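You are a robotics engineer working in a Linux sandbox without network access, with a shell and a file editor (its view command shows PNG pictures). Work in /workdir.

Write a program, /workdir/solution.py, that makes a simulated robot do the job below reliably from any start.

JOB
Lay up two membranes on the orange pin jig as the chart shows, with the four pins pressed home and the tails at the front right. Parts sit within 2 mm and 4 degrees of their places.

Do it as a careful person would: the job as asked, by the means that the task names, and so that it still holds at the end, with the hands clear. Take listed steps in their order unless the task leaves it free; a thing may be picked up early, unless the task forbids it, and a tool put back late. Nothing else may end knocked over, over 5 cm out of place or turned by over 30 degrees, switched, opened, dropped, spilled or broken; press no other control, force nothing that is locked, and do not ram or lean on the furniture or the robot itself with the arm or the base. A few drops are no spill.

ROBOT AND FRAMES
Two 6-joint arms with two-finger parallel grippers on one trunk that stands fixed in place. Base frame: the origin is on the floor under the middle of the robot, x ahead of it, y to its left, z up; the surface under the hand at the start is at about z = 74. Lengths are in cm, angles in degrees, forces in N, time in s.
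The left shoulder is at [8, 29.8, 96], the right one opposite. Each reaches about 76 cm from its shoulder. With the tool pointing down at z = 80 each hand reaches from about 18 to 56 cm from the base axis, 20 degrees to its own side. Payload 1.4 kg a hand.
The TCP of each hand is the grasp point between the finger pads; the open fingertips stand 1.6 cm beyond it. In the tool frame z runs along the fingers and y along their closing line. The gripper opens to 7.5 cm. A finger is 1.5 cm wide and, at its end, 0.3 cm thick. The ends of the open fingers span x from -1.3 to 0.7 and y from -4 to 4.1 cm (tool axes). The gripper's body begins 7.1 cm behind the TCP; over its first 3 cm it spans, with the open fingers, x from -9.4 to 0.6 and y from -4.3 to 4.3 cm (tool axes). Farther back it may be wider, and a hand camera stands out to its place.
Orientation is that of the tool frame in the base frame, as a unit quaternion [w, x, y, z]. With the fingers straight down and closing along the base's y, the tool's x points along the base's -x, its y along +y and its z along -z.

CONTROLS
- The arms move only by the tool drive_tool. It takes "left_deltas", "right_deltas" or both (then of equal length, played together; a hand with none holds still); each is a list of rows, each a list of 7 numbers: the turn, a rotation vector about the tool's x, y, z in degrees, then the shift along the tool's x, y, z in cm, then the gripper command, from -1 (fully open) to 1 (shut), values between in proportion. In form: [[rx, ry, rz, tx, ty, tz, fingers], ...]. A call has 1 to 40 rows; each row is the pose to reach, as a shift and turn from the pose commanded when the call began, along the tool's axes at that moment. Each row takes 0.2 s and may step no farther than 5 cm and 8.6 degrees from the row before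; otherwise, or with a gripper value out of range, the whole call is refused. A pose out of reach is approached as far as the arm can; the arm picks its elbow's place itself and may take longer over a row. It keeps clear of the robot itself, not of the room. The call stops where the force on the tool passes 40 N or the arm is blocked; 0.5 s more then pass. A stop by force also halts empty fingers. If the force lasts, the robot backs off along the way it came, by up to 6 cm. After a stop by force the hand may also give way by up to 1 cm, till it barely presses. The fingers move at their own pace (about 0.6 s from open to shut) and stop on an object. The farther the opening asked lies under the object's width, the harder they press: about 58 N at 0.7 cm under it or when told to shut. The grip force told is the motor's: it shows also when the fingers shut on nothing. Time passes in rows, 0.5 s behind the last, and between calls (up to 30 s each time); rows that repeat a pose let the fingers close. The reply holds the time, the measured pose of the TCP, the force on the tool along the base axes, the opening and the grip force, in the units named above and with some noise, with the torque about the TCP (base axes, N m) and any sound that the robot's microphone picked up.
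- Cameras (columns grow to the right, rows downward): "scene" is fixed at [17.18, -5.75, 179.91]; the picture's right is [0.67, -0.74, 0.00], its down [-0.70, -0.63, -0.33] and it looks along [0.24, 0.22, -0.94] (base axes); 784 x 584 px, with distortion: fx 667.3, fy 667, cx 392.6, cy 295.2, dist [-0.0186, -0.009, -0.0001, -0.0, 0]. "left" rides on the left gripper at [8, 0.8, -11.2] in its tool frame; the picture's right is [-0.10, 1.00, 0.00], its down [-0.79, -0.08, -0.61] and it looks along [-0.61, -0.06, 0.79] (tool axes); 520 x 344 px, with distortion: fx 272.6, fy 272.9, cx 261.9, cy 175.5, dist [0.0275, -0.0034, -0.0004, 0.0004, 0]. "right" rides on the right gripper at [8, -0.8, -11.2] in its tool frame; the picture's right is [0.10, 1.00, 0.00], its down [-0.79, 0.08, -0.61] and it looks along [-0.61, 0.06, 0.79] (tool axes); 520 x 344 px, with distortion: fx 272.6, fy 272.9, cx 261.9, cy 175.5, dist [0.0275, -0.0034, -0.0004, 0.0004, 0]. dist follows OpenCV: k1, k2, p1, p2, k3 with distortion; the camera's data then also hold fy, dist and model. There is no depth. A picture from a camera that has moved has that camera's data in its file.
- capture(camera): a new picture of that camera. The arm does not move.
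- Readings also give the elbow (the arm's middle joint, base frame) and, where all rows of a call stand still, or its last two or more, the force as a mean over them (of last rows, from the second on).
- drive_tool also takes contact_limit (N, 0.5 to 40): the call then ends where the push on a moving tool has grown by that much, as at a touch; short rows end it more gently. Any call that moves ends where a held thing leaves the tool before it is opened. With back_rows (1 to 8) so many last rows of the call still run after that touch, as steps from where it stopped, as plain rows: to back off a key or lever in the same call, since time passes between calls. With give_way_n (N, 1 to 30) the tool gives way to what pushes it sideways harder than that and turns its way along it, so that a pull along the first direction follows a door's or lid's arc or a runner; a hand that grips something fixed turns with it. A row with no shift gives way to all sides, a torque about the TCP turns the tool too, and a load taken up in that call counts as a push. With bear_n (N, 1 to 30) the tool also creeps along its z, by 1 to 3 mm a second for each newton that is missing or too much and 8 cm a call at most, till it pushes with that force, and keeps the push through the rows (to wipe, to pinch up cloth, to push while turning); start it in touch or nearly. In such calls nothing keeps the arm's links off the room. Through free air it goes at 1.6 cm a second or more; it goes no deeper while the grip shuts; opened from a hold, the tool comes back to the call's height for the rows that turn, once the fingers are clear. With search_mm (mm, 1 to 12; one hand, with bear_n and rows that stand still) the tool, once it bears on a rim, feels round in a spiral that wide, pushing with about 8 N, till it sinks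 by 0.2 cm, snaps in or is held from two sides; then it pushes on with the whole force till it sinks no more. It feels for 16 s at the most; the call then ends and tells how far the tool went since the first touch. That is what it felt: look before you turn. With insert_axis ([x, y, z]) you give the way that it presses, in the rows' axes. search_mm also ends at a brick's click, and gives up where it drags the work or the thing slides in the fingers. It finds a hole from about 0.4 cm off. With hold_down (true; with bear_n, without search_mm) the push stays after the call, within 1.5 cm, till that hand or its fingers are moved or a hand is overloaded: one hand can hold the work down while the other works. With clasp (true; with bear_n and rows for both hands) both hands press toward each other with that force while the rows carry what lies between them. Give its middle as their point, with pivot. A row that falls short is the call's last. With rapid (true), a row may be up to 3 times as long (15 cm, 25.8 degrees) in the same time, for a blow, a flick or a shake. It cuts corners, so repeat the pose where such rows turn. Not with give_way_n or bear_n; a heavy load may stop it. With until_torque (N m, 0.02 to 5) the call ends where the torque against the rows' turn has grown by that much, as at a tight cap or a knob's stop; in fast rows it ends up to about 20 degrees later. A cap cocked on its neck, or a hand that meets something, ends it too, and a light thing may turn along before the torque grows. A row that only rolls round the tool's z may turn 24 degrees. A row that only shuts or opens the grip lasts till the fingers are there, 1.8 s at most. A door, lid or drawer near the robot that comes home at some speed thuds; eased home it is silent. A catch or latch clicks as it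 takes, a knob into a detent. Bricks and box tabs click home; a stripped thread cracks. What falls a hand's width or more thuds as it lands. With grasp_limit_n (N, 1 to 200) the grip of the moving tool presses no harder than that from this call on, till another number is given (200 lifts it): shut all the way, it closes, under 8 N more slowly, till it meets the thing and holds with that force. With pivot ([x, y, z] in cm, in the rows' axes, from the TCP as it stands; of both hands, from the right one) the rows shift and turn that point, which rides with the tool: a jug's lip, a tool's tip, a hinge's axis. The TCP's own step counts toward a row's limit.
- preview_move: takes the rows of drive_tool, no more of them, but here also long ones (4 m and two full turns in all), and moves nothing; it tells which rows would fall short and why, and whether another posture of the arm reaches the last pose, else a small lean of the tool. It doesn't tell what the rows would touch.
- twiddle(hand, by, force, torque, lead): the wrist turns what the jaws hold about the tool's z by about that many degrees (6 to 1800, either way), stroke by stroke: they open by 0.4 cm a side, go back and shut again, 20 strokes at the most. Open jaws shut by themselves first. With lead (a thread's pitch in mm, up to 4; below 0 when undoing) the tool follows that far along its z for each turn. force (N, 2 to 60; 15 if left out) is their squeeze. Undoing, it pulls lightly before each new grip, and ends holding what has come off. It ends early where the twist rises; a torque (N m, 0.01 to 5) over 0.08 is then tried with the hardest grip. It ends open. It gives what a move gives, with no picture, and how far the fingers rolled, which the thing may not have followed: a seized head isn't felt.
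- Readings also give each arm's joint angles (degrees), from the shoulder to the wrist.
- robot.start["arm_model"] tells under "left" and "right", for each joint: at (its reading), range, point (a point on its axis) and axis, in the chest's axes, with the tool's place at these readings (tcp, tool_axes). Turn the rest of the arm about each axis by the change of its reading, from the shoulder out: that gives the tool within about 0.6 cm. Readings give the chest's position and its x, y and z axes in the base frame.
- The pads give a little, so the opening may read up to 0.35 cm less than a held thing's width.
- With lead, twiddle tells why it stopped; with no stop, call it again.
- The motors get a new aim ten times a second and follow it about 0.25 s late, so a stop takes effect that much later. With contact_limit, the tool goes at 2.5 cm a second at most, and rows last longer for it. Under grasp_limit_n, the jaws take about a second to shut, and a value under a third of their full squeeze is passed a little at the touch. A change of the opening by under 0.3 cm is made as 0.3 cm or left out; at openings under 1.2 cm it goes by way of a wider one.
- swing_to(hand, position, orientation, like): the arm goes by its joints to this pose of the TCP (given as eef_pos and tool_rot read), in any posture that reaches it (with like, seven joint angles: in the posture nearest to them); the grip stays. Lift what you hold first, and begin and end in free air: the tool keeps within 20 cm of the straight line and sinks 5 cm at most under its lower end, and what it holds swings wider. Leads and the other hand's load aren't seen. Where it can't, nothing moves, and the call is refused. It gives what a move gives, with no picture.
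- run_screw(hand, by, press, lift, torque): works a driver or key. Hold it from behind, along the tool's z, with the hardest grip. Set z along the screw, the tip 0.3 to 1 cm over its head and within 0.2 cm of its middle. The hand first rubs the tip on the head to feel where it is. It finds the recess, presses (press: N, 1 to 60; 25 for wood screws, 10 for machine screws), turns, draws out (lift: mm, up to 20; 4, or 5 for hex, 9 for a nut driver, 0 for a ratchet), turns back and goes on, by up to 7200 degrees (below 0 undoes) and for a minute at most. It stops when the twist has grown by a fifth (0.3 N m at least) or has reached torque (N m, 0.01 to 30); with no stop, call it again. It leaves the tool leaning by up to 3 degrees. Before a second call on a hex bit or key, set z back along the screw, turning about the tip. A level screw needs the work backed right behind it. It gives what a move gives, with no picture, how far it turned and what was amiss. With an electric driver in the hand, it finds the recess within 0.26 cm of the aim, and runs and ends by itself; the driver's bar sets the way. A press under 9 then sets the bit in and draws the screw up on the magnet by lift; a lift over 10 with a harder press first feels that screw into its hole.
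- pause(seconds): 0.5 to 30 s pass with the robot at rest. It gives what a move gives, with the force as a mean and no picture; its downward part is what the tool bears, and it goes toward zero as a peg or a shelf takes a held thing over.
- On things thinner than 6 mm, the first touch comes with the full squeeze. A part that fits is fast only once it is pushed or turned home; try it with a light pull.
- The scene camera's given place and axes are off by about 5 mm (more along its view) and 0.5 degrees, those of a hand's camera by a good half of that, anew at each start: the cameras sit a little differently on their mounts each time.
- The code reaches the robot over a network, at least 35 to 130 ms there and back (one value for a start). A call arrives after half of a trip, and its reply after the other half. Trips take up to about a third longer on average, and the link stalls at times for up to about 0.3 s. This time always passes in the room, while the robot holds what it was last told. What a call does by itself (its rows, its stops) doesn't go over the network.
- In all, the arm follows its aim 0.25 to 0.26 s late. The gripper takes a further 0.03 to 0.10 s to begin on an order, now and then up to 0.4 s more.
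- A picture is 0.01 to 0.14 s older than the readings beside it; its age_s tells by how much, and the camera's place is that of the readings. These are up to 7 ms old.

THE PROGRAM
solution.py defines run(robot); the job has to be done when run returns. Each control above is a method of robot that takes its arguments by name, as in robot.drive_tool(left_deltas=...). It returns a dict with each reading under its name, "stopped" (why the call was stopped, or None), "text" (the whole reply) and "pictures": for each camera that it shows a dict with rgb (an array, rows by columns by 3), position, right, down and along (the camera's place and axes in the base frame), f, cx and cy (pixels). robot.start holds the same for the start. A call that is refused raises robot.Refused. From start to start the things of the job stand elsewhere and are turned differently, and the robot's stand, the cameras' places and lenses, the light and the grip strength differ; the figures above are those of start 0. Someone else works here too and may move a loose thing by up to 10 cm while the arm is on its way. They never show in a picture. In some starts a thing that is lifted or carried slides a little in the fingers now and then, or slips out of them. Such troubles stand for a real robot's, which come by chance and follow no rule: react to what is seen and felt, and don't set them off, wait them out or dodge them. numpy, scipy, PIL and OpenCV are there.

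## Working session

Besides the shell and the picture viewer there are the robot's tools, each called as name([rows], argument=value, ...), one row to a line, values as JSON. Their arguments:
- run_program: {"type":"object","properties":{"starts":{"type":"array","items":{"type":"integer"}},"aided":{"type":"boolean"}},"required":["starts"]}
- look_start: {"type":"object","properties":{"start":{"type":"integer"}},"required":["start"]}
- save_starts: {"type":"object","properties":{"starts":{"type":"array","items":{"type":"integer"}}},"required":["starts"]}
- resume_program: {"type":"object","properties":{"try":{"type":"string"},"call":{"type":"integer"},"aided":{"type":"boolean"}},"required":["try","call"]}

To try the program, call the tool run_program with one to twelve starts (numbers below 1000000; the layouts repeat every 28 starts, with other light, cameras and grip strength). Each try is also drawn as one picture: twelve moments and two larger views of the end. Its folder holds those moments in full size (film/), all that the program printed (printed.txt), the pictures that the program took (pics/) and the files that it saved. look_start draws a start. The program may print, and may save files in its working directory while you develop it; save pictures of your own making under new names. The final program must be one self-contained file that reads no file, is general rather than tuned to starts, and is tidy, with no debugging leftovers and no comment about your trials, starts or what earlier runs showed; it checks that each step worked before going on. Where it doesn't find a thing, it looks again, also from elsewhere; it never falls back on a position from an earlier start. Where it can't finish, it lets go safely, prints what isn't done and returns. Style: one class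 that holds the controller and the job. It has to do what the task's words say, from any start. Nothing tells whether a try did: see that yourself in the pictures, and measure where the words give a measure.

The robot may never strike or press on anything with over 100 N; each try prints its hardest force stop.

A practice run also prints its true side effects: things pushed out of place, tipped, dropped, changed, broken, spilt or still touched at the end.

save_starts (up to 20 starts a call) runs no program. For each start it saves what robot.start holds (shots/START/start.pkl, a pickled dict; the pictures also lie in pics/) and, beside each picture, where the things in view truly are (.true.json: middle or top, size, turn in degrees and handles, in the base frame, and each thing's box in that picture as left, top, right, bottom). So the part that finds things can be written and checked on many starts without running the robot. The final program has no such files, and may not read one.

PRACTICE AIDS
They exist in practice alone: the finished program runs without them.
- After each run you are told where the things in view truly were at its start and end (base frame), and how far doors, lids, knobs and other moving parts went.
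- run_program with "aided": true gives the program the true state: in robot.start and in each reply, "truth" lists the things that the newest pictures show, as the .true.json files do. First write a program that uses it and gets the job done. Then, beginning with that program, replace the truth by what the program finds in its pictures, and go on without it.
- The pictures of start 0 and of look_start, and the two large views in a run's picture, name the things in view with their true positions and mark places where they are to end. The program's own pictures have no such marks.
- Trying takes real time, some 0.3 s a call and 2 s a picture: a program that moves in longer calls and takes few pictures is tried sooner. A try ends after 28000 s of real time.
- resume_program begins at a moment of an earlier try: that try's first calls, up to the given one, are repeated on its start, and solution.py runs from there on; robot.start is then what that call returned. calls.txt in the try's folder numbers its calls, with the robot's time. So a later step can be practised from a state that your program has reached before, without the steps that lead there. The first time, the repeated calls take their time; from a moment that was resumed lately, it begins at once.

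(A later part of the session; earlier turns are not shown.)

View /workdir/pics/a.png

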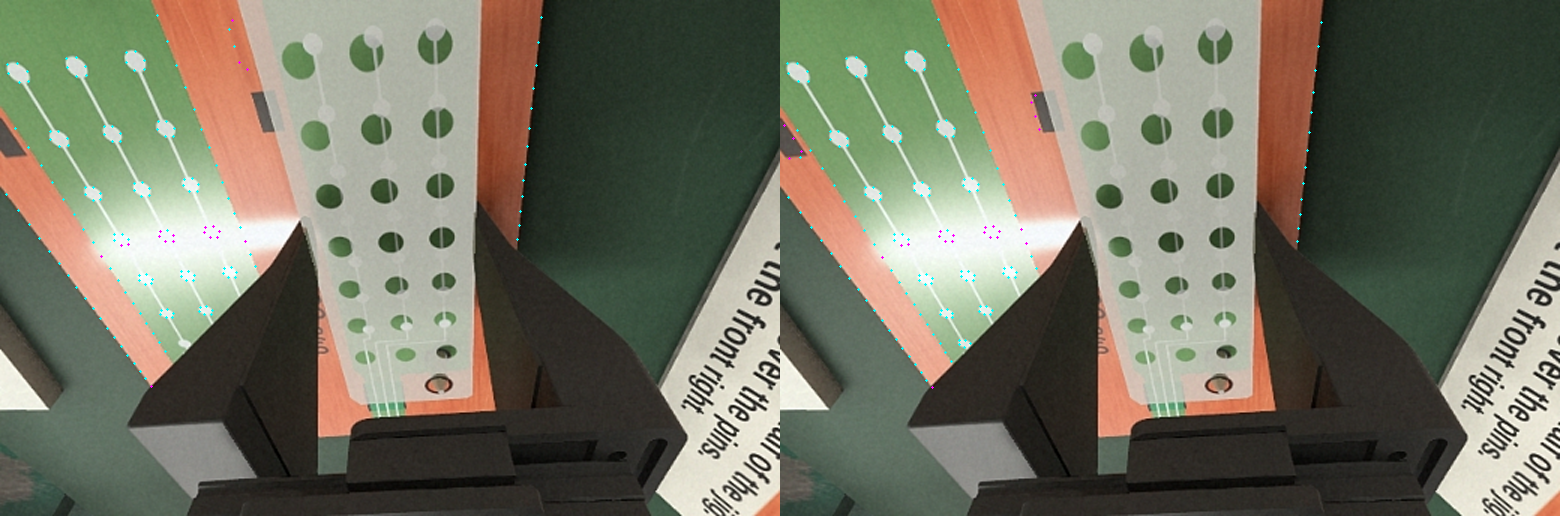

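```bash
cd /workdir && wc -l p1_vision.py p2_arm.py p3_job.py devwrap.py && cat p1_vision.py
```

```text
  468 p1_vision.py
   86 p2_arm.py
  849 p3_job.py
   29 devwrap.py
 1432 total
"""Lay up two keypad membranes on the pin jig.

Lengths are in cm and angles in degrees.  Poses are 4 x 4 matrices.  A part's own frame lies in
its top face: x along it toward the tails, y toward the pin holes, z up.
"""
import itertools
from types import SimpleNamespace

import cv2
import numpy as np
from numpy.linalg import inv, norm
from scipy import fft
from scipy.spatial.transform import Rotation

TABLE_Z = 74.0
PLATE_Z = 75.2                          # top of the jig and of the pin block
REST_Z = 76.05                          # a film on its rest
JIG_YAW, JIG_RADIUS = -90.0, 15.7       # tails to the right; the circle that the jig sweeps as it turns
HALVES = ((-1.2, -4.2), (-1.2, 4.2))    # middles of the two lay-ups on the jig
HOLES = ((-7.9, 1.3), (7.9, 1.3))       # pin holes of a film
SOCKETS = (-5.1, -1.7, 1.7, 5.1)        # pin places along the block
LAYERS = ("green", "white", "clear")
PIN_DEPTH = 1.0                         # of a pin in the block, or home in its bush
GRIP_WIDTHS = {"pin": 0.8, "block": 4.0, **dict.fromkeys(LAYERS, 5.6)}
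EXTENTS = {"jig": (-13, 13, 8.8), "block": (-7, 7, 2), "rest": (-9, 9, 11.8), "pin": (-0.4, 0.4, 0.4),
           "green": (-9, 12.8, 2.8), "white": (-9, 9, 2.8), "clear": (-9, 12.8, 2.8)}   # least x, most x, half width
OPEN = 7.5
FINGER = np.array([(0.5, 0.87, -1.6), (0.5, 0.25, 1.6), (0.5, 0, 1.6), (-0.72, 0, 1.6), (-3.19, 0, -1.8)])


# ---------------------------------------------------------------- poses

def pose(rotation=None, position=(0, 0, 0)):
    matrix = np.eye(4)
    if rotation is not None:
        matrix[:3, :3] = rotation
    matrix[:3, 3] = position
    return matrix


def shift(x=0.0, y=0.0, z=0.0):
    return pose(None, (x, y, z))


def turn(x=0.0, y=0.0, z=0.0):
    """The pose turned by this rotation vector."""
    return pose(cv2.Rodrigues(np.radians([x, y, z]))[0])


def level(x, y, z, yaw):
    return shift(x, y, z) @ turn(z=yaw)


def rotation_vector(matrix):
    return Rotation.from_matrix(matrix[:3, :3]).as_rotvec(degrees=True)


def yaw_of(matrix):
    return float(np.degrees(np.arctan2(matrix[1, 0], matrix[0, 0])))


def tilt_of(matrix):
    return float(np.degrees(np.arccos(np.clip(matrix[2, 2], -1, 1))))


def wrap(angle):
    return (angle + 180) % 360 - 180


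def apply(matrix, points):
    return np.asarray(points, float) @ matrix[:3, :3].T + matrix[:3, 3]


def upright(matrix):
    """The nearest proper rotation."""
    left, _, right = np.linalg.svd(matrix)
    return left @ right


def footprint(kind, margin=0.0):
    """The corners of a part."""
    low, high, half = np.array(EXTENTS[kind]) + (-margin, margin, margin)
    return np.array([(low, -half, 0), (high, -half, 0), (high, half, 0), (low, half, 0)])


def covers(kind, points, margin=0.0):
    """Whether points (x, y, ... in a part's frame) lie over or under that part."""
    low, high, half = EXTENTS[kind]
    return (points[0] > low - margin) & (points[0] < high + margin) & (abs(points[1]) < half + margin)


def distance(first, second):
    """How far apart two poses are, seen from above."""
    return float(norm(first[:2, 3] - second[:2, 3]))


def flattened(frame, height):
    return level(*frame[:2, 3], height, yaw_of(frame))


def holes_off(frame):
    """How far the holes of a film at this pose, in the frame of its place, lie beside and above their bushes."""
    holes = np.c_[HOLES, (0, 0)]
    miss = apply(frame, holes) - holes
    return SimpleNamespace(aside=norm(miss[:, :2], axis=1).max(), lower=miss[:, 2].min(), upper=miss[:, 2].max())


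def pushed_jig(frame, spot, way):
    """Where the jig comes to lie when a spot of it is pushed along `way`."""
    step = way / 4
    for _ in range(4):
        sideways = frame[:2, :2] @ (-spot[1, 3], spot[0, 3])
        spin = sideways @ step / ((0.9 * JIG_RADIUS) ** 2 + sideways @ sideways)
        frame = shift(*(step - spin * sideways)) @ frame @ turn(z=np.degrees(spin))
    return frame


# ---------------------------------------------------------------- edge models of the parts
# A model is a table of edge points: x, y, z, the level normal toward the brighter side, and a group.

OUTLINE, DOTS, MARKS, LAID = 0, 1, 2, 3


def circle_edges(x, y, radius, bright, group, count=6):
    angle = (np.arange(count) + 0.5) * 2 * np.pi / count
    out = np.c_[np.cos(angle), np.sin(angle)]
    return np.c_[[x, y] + radius * out, np.zeros(count), -out if bright else out, np.full(count, group)]


def line_edges(start, end, group, step=0.6):
    """An edge that has its brighter side on the left."""
    start, end = np.array(start, float), np.array(end, float)
    length = norm(end - start)
    count = max(2, round(length / step))
    along = (end - start) / length
    points = start + np.outer((np.arange(count) + 0.5) / count, end - start)
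    return np.c_[points, np.tile([0, -along[1], along[0], group], (count, 1))]


def box_edges(x0, x1, y0, y1, bright, group, step=0.6):
    corners = [(x0, y0), (x1, y0), (x1, y1), (x0, y1)][::1 if bright else -1]
    return np.vstack([line_edges(corners[i - 1], corners[i], group, step) for i in range(4)])


def dot_edges(x, y, radius, bright):
    return np.vstack([circle_edges(x + 1.9 * i, y + 1.7 * j, radius, bright, DOTS)
                      for i in range(-3, 4) for j in (-1, 0, 1)])


def film_model(kind):
    sides = [((-8.7, -2.8), (8.3, -2.8)), ((8.7, 2.8), (-8.7, 2.8)), ((-9, 2.5), (-9, -2.5))]
    if kind == "white":
        sides += [((9, -2.3), (9, 2.5))]
    else:
        sides += [((9, -0.4), (9, 2.5)), ((9.2, -2.4), (12.7, -2.4)), ((12.7, -0.6), (9.2, -0.6)),
                  ((12.8, -2.3), (12.8, -0.7))]
    parts = [line_edges(a, b, OUTLINE) for a, b in sides]
    parts += [dot_edges(0, 0, 0.4, False) if kind == "white" else dot_edges(0, 0, 0.27, True)]
    parts += [circle_edges(x, y, 0.6, False, MARKS, 16) for x, y in HOLES]
    return np.vstack(parts)


def jig_model():
    parts = [line_edges((-12.5, -8.8), (12.5, -8.8), OUTLINE), line_edges((12.5, 8.8), (-12.5, 8.8), OUTLINE)]
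    for low, high in ((-8.4, -4.4), (-1.3, 4.0), (7.1, 8.4)):
        parts += [line_edges((13, low), (13, high), OUTLINE, 0.4), line_edges((-13, high), (-13, low), OUTLINE, 0.4)]
    for x, y in HALVES:
        parts += [dot_edges(x, y, 0.23, False)]
        for x0, x1, y0, y1 in ((9.6, 12, -2.5, -0.5), (-10.1, -9.3, 0.6, 1.8), (-10.1, -9.3, -2.2, -1),
                               (-4.6, -3.4, -3.8, -3.1)):
            parts += [box_edges(x + x0, x + x1, y + y0, y + y1, False, MARKS, 0.35)]
    return np.vstack(parts)


def block_models(eye):
    """The block as seen from `eye`: by its top edges, and by its silhouette."""
    top = MODELS["block"]
    rims = np.vstack([circle_edges(x, 0, 0.45, False, MARKS, 16) for x in SOCKETS])
    toward = [((eye[:2] - edges[:, :2]) * edges[:, 3:5]).sum(1) / norm(eye[:2] - edges[:, :2], axis=1)
              for edges in (top, rims)]
    facing, rims = toward[0] < 0, rims[toward[1] > 0.3]
    foot = top[facing] + (0, 0, TABLE_Z - PLATE_Z, 0, 0, 0)
    return np.vstack([top, rims]), np.vstack([top[~facing], foot, rims])


def laid_edges(kind, frame):
    """The outline and dots of a film that lies at `frame` on the jig."""
    model = MODELS[kind][(MODELS[kind][:, 5] != MARKS) & (MODELS[kind][:, 0] < 9.1)]
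    return np.c_[apply(frame, model[:, :3]), model[:, 3:5] @ frame[:2, :2].T, np.full(len(model), LAID)]


MODELS = {"jig": jig_model(), "block": box_edges(-7, 7, -2, 2, True, OUTLINE, 0.35),
          **{kind: film_model(kind) for kind in LAYERS}}


# ---------------------------------------------------------------- pictures

BRIGHTNESS = np.float32([0.2, 0.7, 0.1])


def make_view(picture):
    """A picture with its lens, its camera's pose as read, and its colour gradients."""
    rgb = np.asarray(picture["rgb"])[..., :3].astype(np.float32)
    smooth = cv2.GaussianBlur(rgb, (0, 0), 0.7)
    grey = smooth @ BRIGHTNESS
    scale = 1 / (8 * (cv2.GaussianBlur(grey, (0, 0), 3)[..., None] + 25))
    axes = np.array([picture["right"], picture["down"], picture["along"]], float).T
    dist = np.zeros(5) if picture.get("dist") is None else np.array(picture["dist"], float)
    return SimpleNamespace(
        rgb=rgb, grey=grey, pose=pose(upright(axes), picture["position"]), dist=dist,
        focal=np.array([picture["f"], picture.get("fy", picture["f"])]),
        centre=np.array([picture["cx"], picture["cy"]]), hidden=np.zeros(grey.shape, np.uint8),
        gradients=(cv2.Sobel(smooth, -1, 1, 0) * scale, cv2.Sobel(smooth, -1, 0, 1) * scale))


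def project(view, points):
    """Pixels of points that are given in the camera's frame."""
    depth = np.maximum(points[..., 2], 0.1)
    x, y = np.clip(points[..., 0] / depth, -1.8, 1.8), np.clip(points[..., 1] / depth, -1.8, 1.8)
    k1, k2, p1, p2, _ = view.dist
    r2 = x * x + y * y
    gain = 1 + r2 * (k1 + k2 * r2)
    bent = np.stack([x * gain + 2 * p1 * x * y + p2 * (r2 + 2 * x * x),
                     y * gain + 2 * p2 * x * y + p1 * (r2 + 2 * y * y)], -1)
    return bent * view.focal + view.centre


def rays(view, pixels):
    """Directions in the camera's frame, with z = 1."""
    lens = np.array([[view.focal[0], 0, view.centre[0]], [0, view.focal[1], view.centre[1]], [0, 0, 1]])
    flat = cv2.undistortPoints(np.asarray(pixels, float).reshape(-1, 1, 2), lens, view.dist)[:, 0]
    return np.c_[flat, np.ones(len(flat))]


def sample(image, pixels):
    pixels = np.asarray(pixels, np.float32)
    grid = pixels if pixels.ndim == 3 else pixels[None]
    values = cv2.remap(image, grid[..., 0], grid[..., 1], cv2.INTER_LINEAR, borderMode=cv2.BORDER_REPLICATE)
    return values if pixels.ndim == 3 else values[0]


def in_sight(view, pixels, margin=2):
    rows, columns = view.grey.shape
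    inside = ((pixels >= margin) & (pixels <= (columns - 1 - margin, rows - 1 - margin))).all(-1)
    return inside & (sample(view.hidden, pixels) == 0)


def hide(view, frame, points, margin=3):
    """Mark the outline of these points (of a frame given in the camera's) as hidden."""
    hull = cv2.convexHull(np.round(project(view, apply(frame, points))).astype(np.int32))
    cv2.fillConvexPoly(view.hidden, hull, 255)
    cv2.polylines(view.hidden, [hull], True, 255, 2 * margin + 1)


def hide_fingers(view, tool, width):
    for side in (-1, 1):
        for piece in (((0.5, 0, 1.6), (0.5, 0.25, 1.6), (-0.6, 0, 1.6), (0.5, 0.85, -1.6), (-9.4, 0, -7.1)),
                      ((0.5, 0, -1.6), (0.5, 0.85, -1.6), (0.5, 2.4, -5), (0.5, 2.7, -6.3), (0.5, 2.4, -9),
                       (-9.4, 0, -7.1))):
            hide(view, tool, [(x, side * (width / 2 + y), z) for x, y, z in piece])
    hide(view, tool, [(0.5, y, z) for y in (-4.5, 4.5) for z in (-6.3, -9.5)])


def plane_pixels(view, plane, half, density):
    """Pixels of a square grid in a plane (given in the camera's frame)."""
    xs, ys = (np.arange(-round(h * density), round(h * density) + 1) / density for h in half)
    x, y = np.meshgrid(xs, ys)
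    return project(view, apply(plane, np.dstack([x, y, 0 * x])))


def colours_at(view, frame, points):
    """The colours at those of the points that can be seen."""
    pixels = project(view, apply(frame, points))
    return sample(view.rgb, pixels)[in_sight(view, pixels)] + 5


def edge_matches(view, points, across, reach, signed):
    """For each edge point: its pixel, its normal, and how far along that the picture's edge lies."""
    pixels = project(view, points)
    steps = project(view, points + 0.05 * across[0]) - pixels
    tangent = project(view, points + 0.05 * across[1]) - pixels
    normal = tangent[:, ::-1] * (1, -1) / (norm(tangent, axis=1)[:, None] + 1e-9)
    per_cm = (steps * normal).sum(1) / 0.05
    normal *= np.sign(per_cm)[:, None]
    span = np.maximum(reach * abs(per_cm), 2.0)
    places = np.linspace(-1, 1, 25)
    line = pixels[:, None] + (span[:, None] * places)[..., None] * normal[:, None]
    right, down = (sample(gradient, line) for gradient in view.gradients)
    change = right * normal[:, :1, None] + down * normal[:, 1:, None]
    rise = np.sqrt((change ** 2).mean(-1)) * np.where(signed[:, None], np.sign(change @ BRIGHTNESS), 1)
    middle, steepest = rise[:, 1:-1], np.sqrt((right ** 2 + down ** 2).mean(-1))[:, 1:-1]
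    peak = (middle >= rise[:, :-2]) & (middle > rise[:, 2:]) & (middle > 0.7 * steepest)
    merit = peak * np.sqrt(np.maximum(middle, 0)) * np.exp(-places[1:-1] ** 2)
    best, rows = merit.argmax(1), np.arange(len(points))
    before, at, after = rise[rows, best], rise[rows, best + 1], rise[rows, best + 2]
    fine = (after - before) / np.maximum(2 * (2 * at - before - after), 1e-9)
    offset = (places[best + 1] + np.clip(fine, -0.5, 0.5) * (places[1] - places[0])) * span
    strength = np.where(peak[rows, best], at, 0)
    return pixels, normal, offset, strength, span


def track(view, frame, model, doubt=(1.5, 1.5, 5, 1, 1, 0.5), signed=True):
    """Fit a model's pose (in the camera's frame) to the edges near it.

    `doubt` tells how far the given pose may be off: three turns, then three shifts.  Unless
    `signed`, either side of an outline or dot may be the brighter one."""
    points, outward, groups = model[:, :3], np.c_[model[:, 3:5], np.zeros(len(model))], model[:, 5]
    sideways = np.cross([0, 0, 1], outward)
    stiffness = np.diag(1 / np.r_[np.radians(doubt[:3]), doubt[3:]] ** 2)
    signed = (groups == MARKS) | (signed & (groups != LAID))
    moved = np.zeros(6)
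    for reach in (0.6, 0.4, 0.25, 0.15, 0.15):
        across = (outward @ frame[:3, :3].T, sideways @ frame[:3, :3].T)
        pixels, normal, offset, strength, span = edge_matches(view, apply(frame, points), across, reach, signed)
        seen = in_sight(view, pixels)
        found = seen & (strength > 0.008)
        if found.sum() < 10:
            return None
        inside = apply(frame, points[found])
        pull = normal[found] * view.focal / inside[:, 2:]
        slope = np.c_[pull, -(pull * inside[:, :2]).sum(1) / inside[:, 2]] @ frame[:3, :3]
        jacobian = np.c_[np.cross(points[found], slope), slope]
        trust = np.clip(strength[found] / 0.03, 0, 1) / 0.5 ** 2
        step, weight = np.zeros(6), trust
        for softness in (0.8, 0.4, 0.25, 0.18):
            miss = offset[found] - jacobian @ step
            weight = trust / (1 + (miss / (softness * span[found])) ** 2) ** 2
            information = jacobian.T @ (weight[:, None] * jacobian)
            step = np.linalg.solve(information + stiffness, jacobian.T @ (weight * offset[found]) - stiffness @ moved)
        moved += step
        frame = frame @ pose(cv2.Rodrigues(step[:3])[0], step[3:])
    hit = found & (abs(offset) < 1.0)
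    share = [hit[groups == group].sum() / max(1, seen[groups == group].sum()) for group in (OUTLINE, DOTS, MARKS, LAID)]
    worth = np.where(groups == MARKS, 2, 1)
    return SimpleNamespace(frame=frame, hit=hit, seen=seen, share=share, fit=hit.sum() / seen.sum(), shown=seen.mean(),
                           score=float(worth @ (2.3 * hit - 1.3 * seen)))


def best_fit(fits):
    return max(filter(None, fits), key=lambda fit: fit.score, default=None)


def search(view, planes, kind, model, radius, yaws, count=8, density=4):
    """The best few rough poses of a part in these planes, within `radius` (x, y) of their origins."""
    half = np.array(radius, float) + norm(model[:, :2], axis=1).max() + 1
    middle = np.round(half * density).astype(int)
    shape = [fft.next_fast_len(2 * n + 1) for n in middle[::-1]]
    low = middle - np.round(np.array(radius) * density).astype(int)
    window = (slice(low[1], 2 * middle[1] - low[1] + 1), slice(low[0], 2 * middle[0] - low[0] + 1))
    waves = np.add.outer(fft.fftfreq(shape[0]) ** 2, fft.fftfreq(shape[1]) ** 2)
    blur = np.exp(-2 * (np.pi * 0.7) ** 2 * waves).astype(np.float32) / len(model)
    templates = []
    for spin in np.exp(1j * np.radians(yaws)):
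        places = (model[:, 0] + 1j * model[:, 1]) * spin * density
        template = np.zeros(shape, np.complex64)
        np.add.at(template, (np.round(places.imag).astype(int), np.round(places.real).astype(int)),
                  (model[:, 3] + 1j * model[:, 4]) * spin)
        templates.append(blur * np.conj(fft.fft2(template)))
    results = []
    for plane in planes:
        pixels = plane_pixels(view, plane, middle / density, 2 * density)
        grey = cv2.GaussianBlur(np.log(sample(view.grey, pixels) + 25), (0, 0), 1.2)[::2, ::2]
        field = (cv2.Sobel(grey, -1, 1, 0) + 1j * cv2.Sobel(grey, -1, 0, 1)) / 8
        field *= in_sight(view, pixels[::2, ::2]) / (abs(field) + 0.03)
        spectrum = fft.fft2(field.astype(np.complex64), shape)
        scores = np.array([fft.ifft2(spectrum * template).real[window] for template in templates])
        for _ in range(2 * count):
            index, row, column = np.unravel_index(scores.argmax(), scores.shape)
            frame = plane @ level(*((low + (column, row) - middle) / density), 0, yaws[index])
            alike, gap = abs(wrap(np.array(yaws) - yaws[index])) < 15, density
            if kind_fits(view, frame, kind):
                results.append((float(scores[index, row, column]), frame))
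            else:
                alike, gap = slice(None), 3 * density
            scores[alike, max(0, row - gap):row + gap + 1, max(0, column - gap):column + gap + 1] = -1
    return [frame for _, frame in sorted(results, key=lambda result: -result[0])[:count + len(planes) // 3]]


def kind_fits(view, frame, kind):
    """Whether the colour of a fitted part is that of its kind; glare may whiten much of it."""
    if kind == "block":
        points = [(x, y, 0) for x in np.linspace(-6.4, 6.4, 9) for y in (-1.5, 1.5)]
    elif kind == "jig":
        points = [(x, y, 0) for x in np.linspace(-12, 12, 13) for y in (-8.3, 0, 8)]
    else:
        points = [(x, y, 0) for x in np.arange(-6.65, 7, 1.9) for y in (-2.45, -0.85, 0.85, 2.45)]
    red, green, blue = colours_at(view, frame, points).T
    if len(red) < 4:
        return False
    if kind == "jig":
        return np.percentile(red / np.maximum(green, blue), 70) > 1.25
    if kind == "block":
        return np.median(green / red) < 1.3 and np.median(red / blue) < 1.35 and np.median(green) > 80
    return (np.percentile(green ** 2 / (red * blue), 70) > 1.45) == (kind == "green")


def tab_is_missing(view, frame):
    """Whether the picture lacks the blue tab where a clear film at this pose would have it."""
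    _, green, blue = colours_at(view, frame, [(x, y, 0) for x in (11.7, 12.1, 12.5) for y in (-2, -1.5, -1)]).T
    return len(blue) > 4 and np.percentile(blue / green, 70) < 1.12


def find(view, kind, near, radius, yaws, model=None, spread=0):
    """The best fit of a part within `radius` of a pose (base frame), or None.

    With a `spread`, planes that are tilted by so many degrees, and higher and lower ones, are tried too."""
    model = MODELS[kind] if model is None else model
    expected = inv(view.pose) @ near
    planes = [expected @ shift(z=1.4 * up) @ turn(spread * x, spread * y)
              for x, y, up in itertools.product((0, -1, 1) if spread else (0,), repeat=3)]
    lean, height = (spread, 1.5) if spread else (1.5, 0.6)
    doubt, fits = (lean, lean, 8, 2, 2, height), []
    for frame in search(view, planes, kind, model, radius, yaws) + [expected]:
        for edges in block_models(inv(frame)[:3, 3]) if kind == "block" else [model]:
            fit = track(view, frame, edges, doubt)
            fit = track(view, fit.frame, edges, doubt) if fit and fit.fit > 0.3 else None
            if fit and kind_fits(view, fit.frame, kind):
                moved = inv(expected) @ fit.frame
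                fit.score -= (tilt_of(moved) / lean) ** 2 + (moved[2, 3] / height) ** 2 + 4 * min(norm(moved[:2, 3]), 3)
                fit.score -= 8 * (moved[0, 0] < 0)
                fits += [fit] if tilt_of(moved) < 8 + 2 * spread else []
    return best_fit(fits)


def find_fingers(view, width):
    """The tool's pose in the camera's frame, as the open fingers' outlines show it; or None."""
    tips, edges = apply(view.tool, (0, 0, 1.6)), []
    for side in (-1, 1):
        corners = apply(view.tool, FINGER * (1, side, 1) + (0, side * width / 2, 0))
        for start, end, count in zip(corners, corners[1:], (12, 3, 6, 10)):
            along = end[:2] / end[2] - start[:2] / start[2]
            across = np.r_[side * along[::-1] * (1, -1) / norm(along), OUTLINE]
            points = start - tips + np.outer((np.arange(count) + 0.5) / count, end - start)
            edges.append(np.c_[points, np.tile(across, (count, 1))])
    fits = [track(view, shift(*tips) @ shift(x, y), np.vstack(edges), (0.3, 0.3, 0.5, 0.5, 0.5, 0.6), signed=False)
            for x in (0, -0.35, 0.35) for y in (0, -0.25, 0.25)]
    fit = best_fit(fits)
    return shift(*(fit.frame[:3, 3] - tips)) @ view.tool if fit and fit.fit > 0.7 else None


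def find_pin(view, middle, radius, step):
    """The foot of the likeliest pin that stands on the table within `radius` of `middle`, and how well it shows."""
    x, y = np.meshgrid(*(centre + np.arange(-half, half + step / 2, step) for centre, half in zip(middle, radius)))
    feet, camera = np.dstack([x, y, 0 * x + TABLE_Z]), inv(view.pose)
    away = (feet - view.pose[:3, 3]) * (1, 1, 0)
    away /= norm(away, axis=2)[..., None] + 1e-9
    side = np.cross(away, (0, 0, 1))
    pixels = project(view, apply(camera, feet))
    colour, free = np.log(view.rgb + 10), in_sight(view, pixels)
    if free.sum() < 20:
        return None, 0
    red, green, _ = np.moveaxis(colour - np.median(sample(colour, pixels)[free], axis=0), 2, 0)
    unlike_table = np.clip(np.maximum(red / 0.5, (red - green) / 0.2), 0, 1).astype(np.float32)

    def mean(places, unseen):
        values = []
        for out, across, up in places:
            pixels = project(view, apply(camera, feet + out * away + across * side + (0, 0, up)))
            values.append(np.where(in_sight(view, pixels), sample(unlike_table, pixels), unseen))
        return np.mean(values, axis=0)

    body = mean([(0, across, up) for across in (-0.28, 0, 0.28) for up in (0, 0.7, 1.4, 2.1)]
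                + [(-0.3, 0, 0), (0, 0, 2.5), (0, 0, 2.8)], 0)
    flanks = [mean([(0, across, up) for up in (0, 0.7, 1.4, 2.1, 2.8)], 0.3) for across in (-0.58, 0.58)]
    ends = mean([(-0.6, 0, 0), (-0.8, 0, 0), (0.25, 0, 3), (0.5, 0, 3)], 0.3)
    score = cv2.GaussianBlur(body - 0.7 * np.maximum(*flanks) - 0.4 * ends, (0, 0), 0.06 / step)
    best = np.unravel_index(score.argmax(), score.shape)
    return feet[best], score[best]
```

```bash
cd /workdir && cat p2_arm.py devwrap.py mk.sh
```

```text
# ---------------------------------------------------------------- the arms

DOWN = turn(y=180)      # fingers straight down, the camera toward -x


def arm_geometry(model, chest):
    """Link lengths and joint ranges of one arm, from its model."""
    used = [0, 1, 3, 4, 5, 6]
    base, shoulder, elbow, wrist, _, roll = np.array(model["point"], float)[used]
    axes, reading = np.array(model["axis"], float)[used], np.array(model["at"], float)[used]
    tool = pose(upright(np.array(model["tool_axes"], float).T), model["tcp"])
    side = np.array(model["point"], float)[5]
    centre = roll + axes[5] * ((side - roll) @ axes[5])
    upper, fore = elbow - shoulder, wrist - elbow
    bend = np.degrees(np.arccos(upper @ fore / norm(upper) / norm(fore)))
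    return SimpleNamespace(
        base=np.r_[base[:2], shoulder[2]] + chest, sign=np.sign(axes[0][2]), shoulder=norm((shoulder - base)[:2]),
        upper=norm(upper), fore=norm(fore), kink=reading[2] - bend, drop=norm(centre - wrist),
        centre=apply(inv(tool), centre), ranges=np.array(model["range"], float)[used])


def wrist_pose(heading, pitch, sideways, roll):
    return turn(z=heading) @ turn(y=-pitch) @ turn(x=sideways) @ DOWN @ turn(z=roll)


def wrist_angles(arm, tool):
    """The angles that `wrist_pose` takes for this tool pose."""
    centre = apply(tool, arm.centre) - arm.base
    heading = np.degrees(np.arctan2(centre[1], centre[0]))
    local = turn(z=-heading) @ tool
    pitch, sideways = np.degrees([np.arctan2(local[0, 2], -local[2, 2]), np.arcsin(np.clip(local[1, 2], -1, 1))])
    return np.array([heading, pitch, sideways, yaw_of(wrist_pose(0, pitch, sideways, 0).T @ local)])


def joints_for(arm, tool):
    """Joint angles for a tool pose, and the slack to the nearest limit: degrees, or 3.5 a cm of reach."""
    centre = apply(tool, arm.centre) - arm.base
    heading, pitch, sideways, roll = wrist_angles(arm, tool)
    pitch = np.radians(pitch)
    out = norm(centre[:2]) - arm.shoulder - arm.drop * np.sin(pitch)
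    up = centre[2] + arm.drop * np.cos(pitch)
    cosine = (out ** 2 + up ** 2 - arm.upper ** 2 - arm.fore ** 2) / (2 * arm.upper * arm.fore)
    bend = np.arccos(np.clip(cosine, -1, 1))
    lean = np.degrees(np.arctan2(out, up) - np.arctan2(arm.fore * np.sin(bend), arm.upper + arm.fore * np.cos(bend)))
    elbow = np.degrees(bend) + arm.kink
    angles = np.array([arm.sign * heading, lean, elbow, 180 - lean - elbow - np.degrees(pitch),
                       90 - arm.sign * sideways, arm.sign * roll])
    stretch = 3.5 * (arm.upper + arm.fore - 0.2 - np.hypot(out, up))
    return angles, min(stretch, (angles - arm.ranges[:, 0]).min(), (arm.ranges[:, 1] - angles).min())


def poses_between(arm, start, end, step):
    """Tool poses along a straight line, turning the way that the wrist allows."""
    first, last = wrist_angles(arm, start), wrist_angles(arm, end)
    swing = abs(last - first) @ (0, 1, 1, 0) + abs((last - first) @ (1, 0, 0, -1))
    count = max(1, int(np.ceil(max(norm(end[:3, 3] - start[:3, 3]) / step, swing / 7))))
    return [pose(wrist_pose(*(first + share * (last - first)))[:3, :3], (start + share * (end - start))[:3, 3])
            for share in np.arange(1, count + 1) / count]


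def bearing(arm, frame):
    """The direction from the shoulder to a pose, measured in that pose's frame."""
    out = frame[:2, 3] - arm.base[:2]
    return np.degrees(np.arctan2(out[1], out[0])) - yaw_of(frame)


def grip_pose(x, z, heading, pitch=0.0, roll=0.0):
    """A tool pose whose fingertips stand at (x, 0, z) of a part.

    The camera looks along `heading`; a positive `pitch` points the fingers that way too, and
    `roll` leans the tool about the part's x."""
    return shift(x, 0, z) @ turn(x=roll) @ turn(z=heading) @ turn(y=-pitch) @ DOWN @ shift(z=-1.6)


def dip(tool):
    """How far the fingertips of a tool that holds a film reach under z = 0."""
    return -apply(tool, [(x, y, 1.6) for x in (-0.7, 0.5) for y in (-3, 3)])[:, 2].min()


def hand_points(width):
    """The outermost points of a hand: fingertips, finger slides and camera."""
    half = width / 2
    return np.array([(x, side * y, z) for side in (-1, 1) for x, y, z in (
        (0, half + 0.3, 1.6), (0.5, half + 2.7, -6.3), (-9.4, max(half + 2.7, 4.3), -7.1), (10.4, 2.5, -10.5))])


# ---- development wrapper
import sys, pickle, time
np.set_printoptions(precision=2, suppress=True, linewidth=200)
class Logged:
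    def __init__(s,robot): s.robot=robot; s.start=robot.start; s.Refused=robot.Refused; s.log=[('start',{},robot.start)]; s.notes=[]
    def __getattr__(s,name):
        f=getattr(s.robot,name)
        def call(**k):
            r=f(**k); s.log.append((name,k,r))
            x=[l[:170] for l in r['text'].split('\n') if not l.startswith(('left_','right_','chest','t:','left j','right j','taken','stops so far','head pan'))]
            if x: print('   #',len(s.log)-1,name,x)
            return r
        return call
def _note(self,*a):
    print(len(self.robot.log)-1,*a,flush=True)
    self.robot.notes.append((len(self.robot.log)-1,a[0],[(h.error.copy(),h.load and (h.load.kind,h.load.frame.copy())) for h in self.hands],[(p.kind,p.frame.copy()) for p in getattr(self,'parts',[])],[list(x) for x in getattr(self,'stacks',[])],[getattr(h,'mount',None) for h in self.hands]))
MembraneJob.note=_note
def run(robot):
    out=sys.stdout; sys.stdout=open('out.txt','w'); R=Logged(robot); t=time.process_time()
    try:
        MembraneJob(R).run(); R.capture(camera='scene')
    finally:
        print('cpu %.0f'%(time.process_time()-t)); sys.stdout.flush()
        for n,k,r in R.log:
            for p in r.get('pictures',{}).values(): p['rgb']=cv2.imencode('.png',np.ascontiguousarray(p['rgb']))[1]
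        pickle.dump((R.log,R.notes),open('log2.pkl','wb'))
        out.write(''.join(l for l in open('out.txt') if l.startswith(('Not ','Done','The '))))
cd /workdir; cat p1_vision.py p2_arm.py > core.py; cat p1_vision.py p2_arm.py p3_job.py devwrap.py > solution.py; python3 -c "import solution"
```

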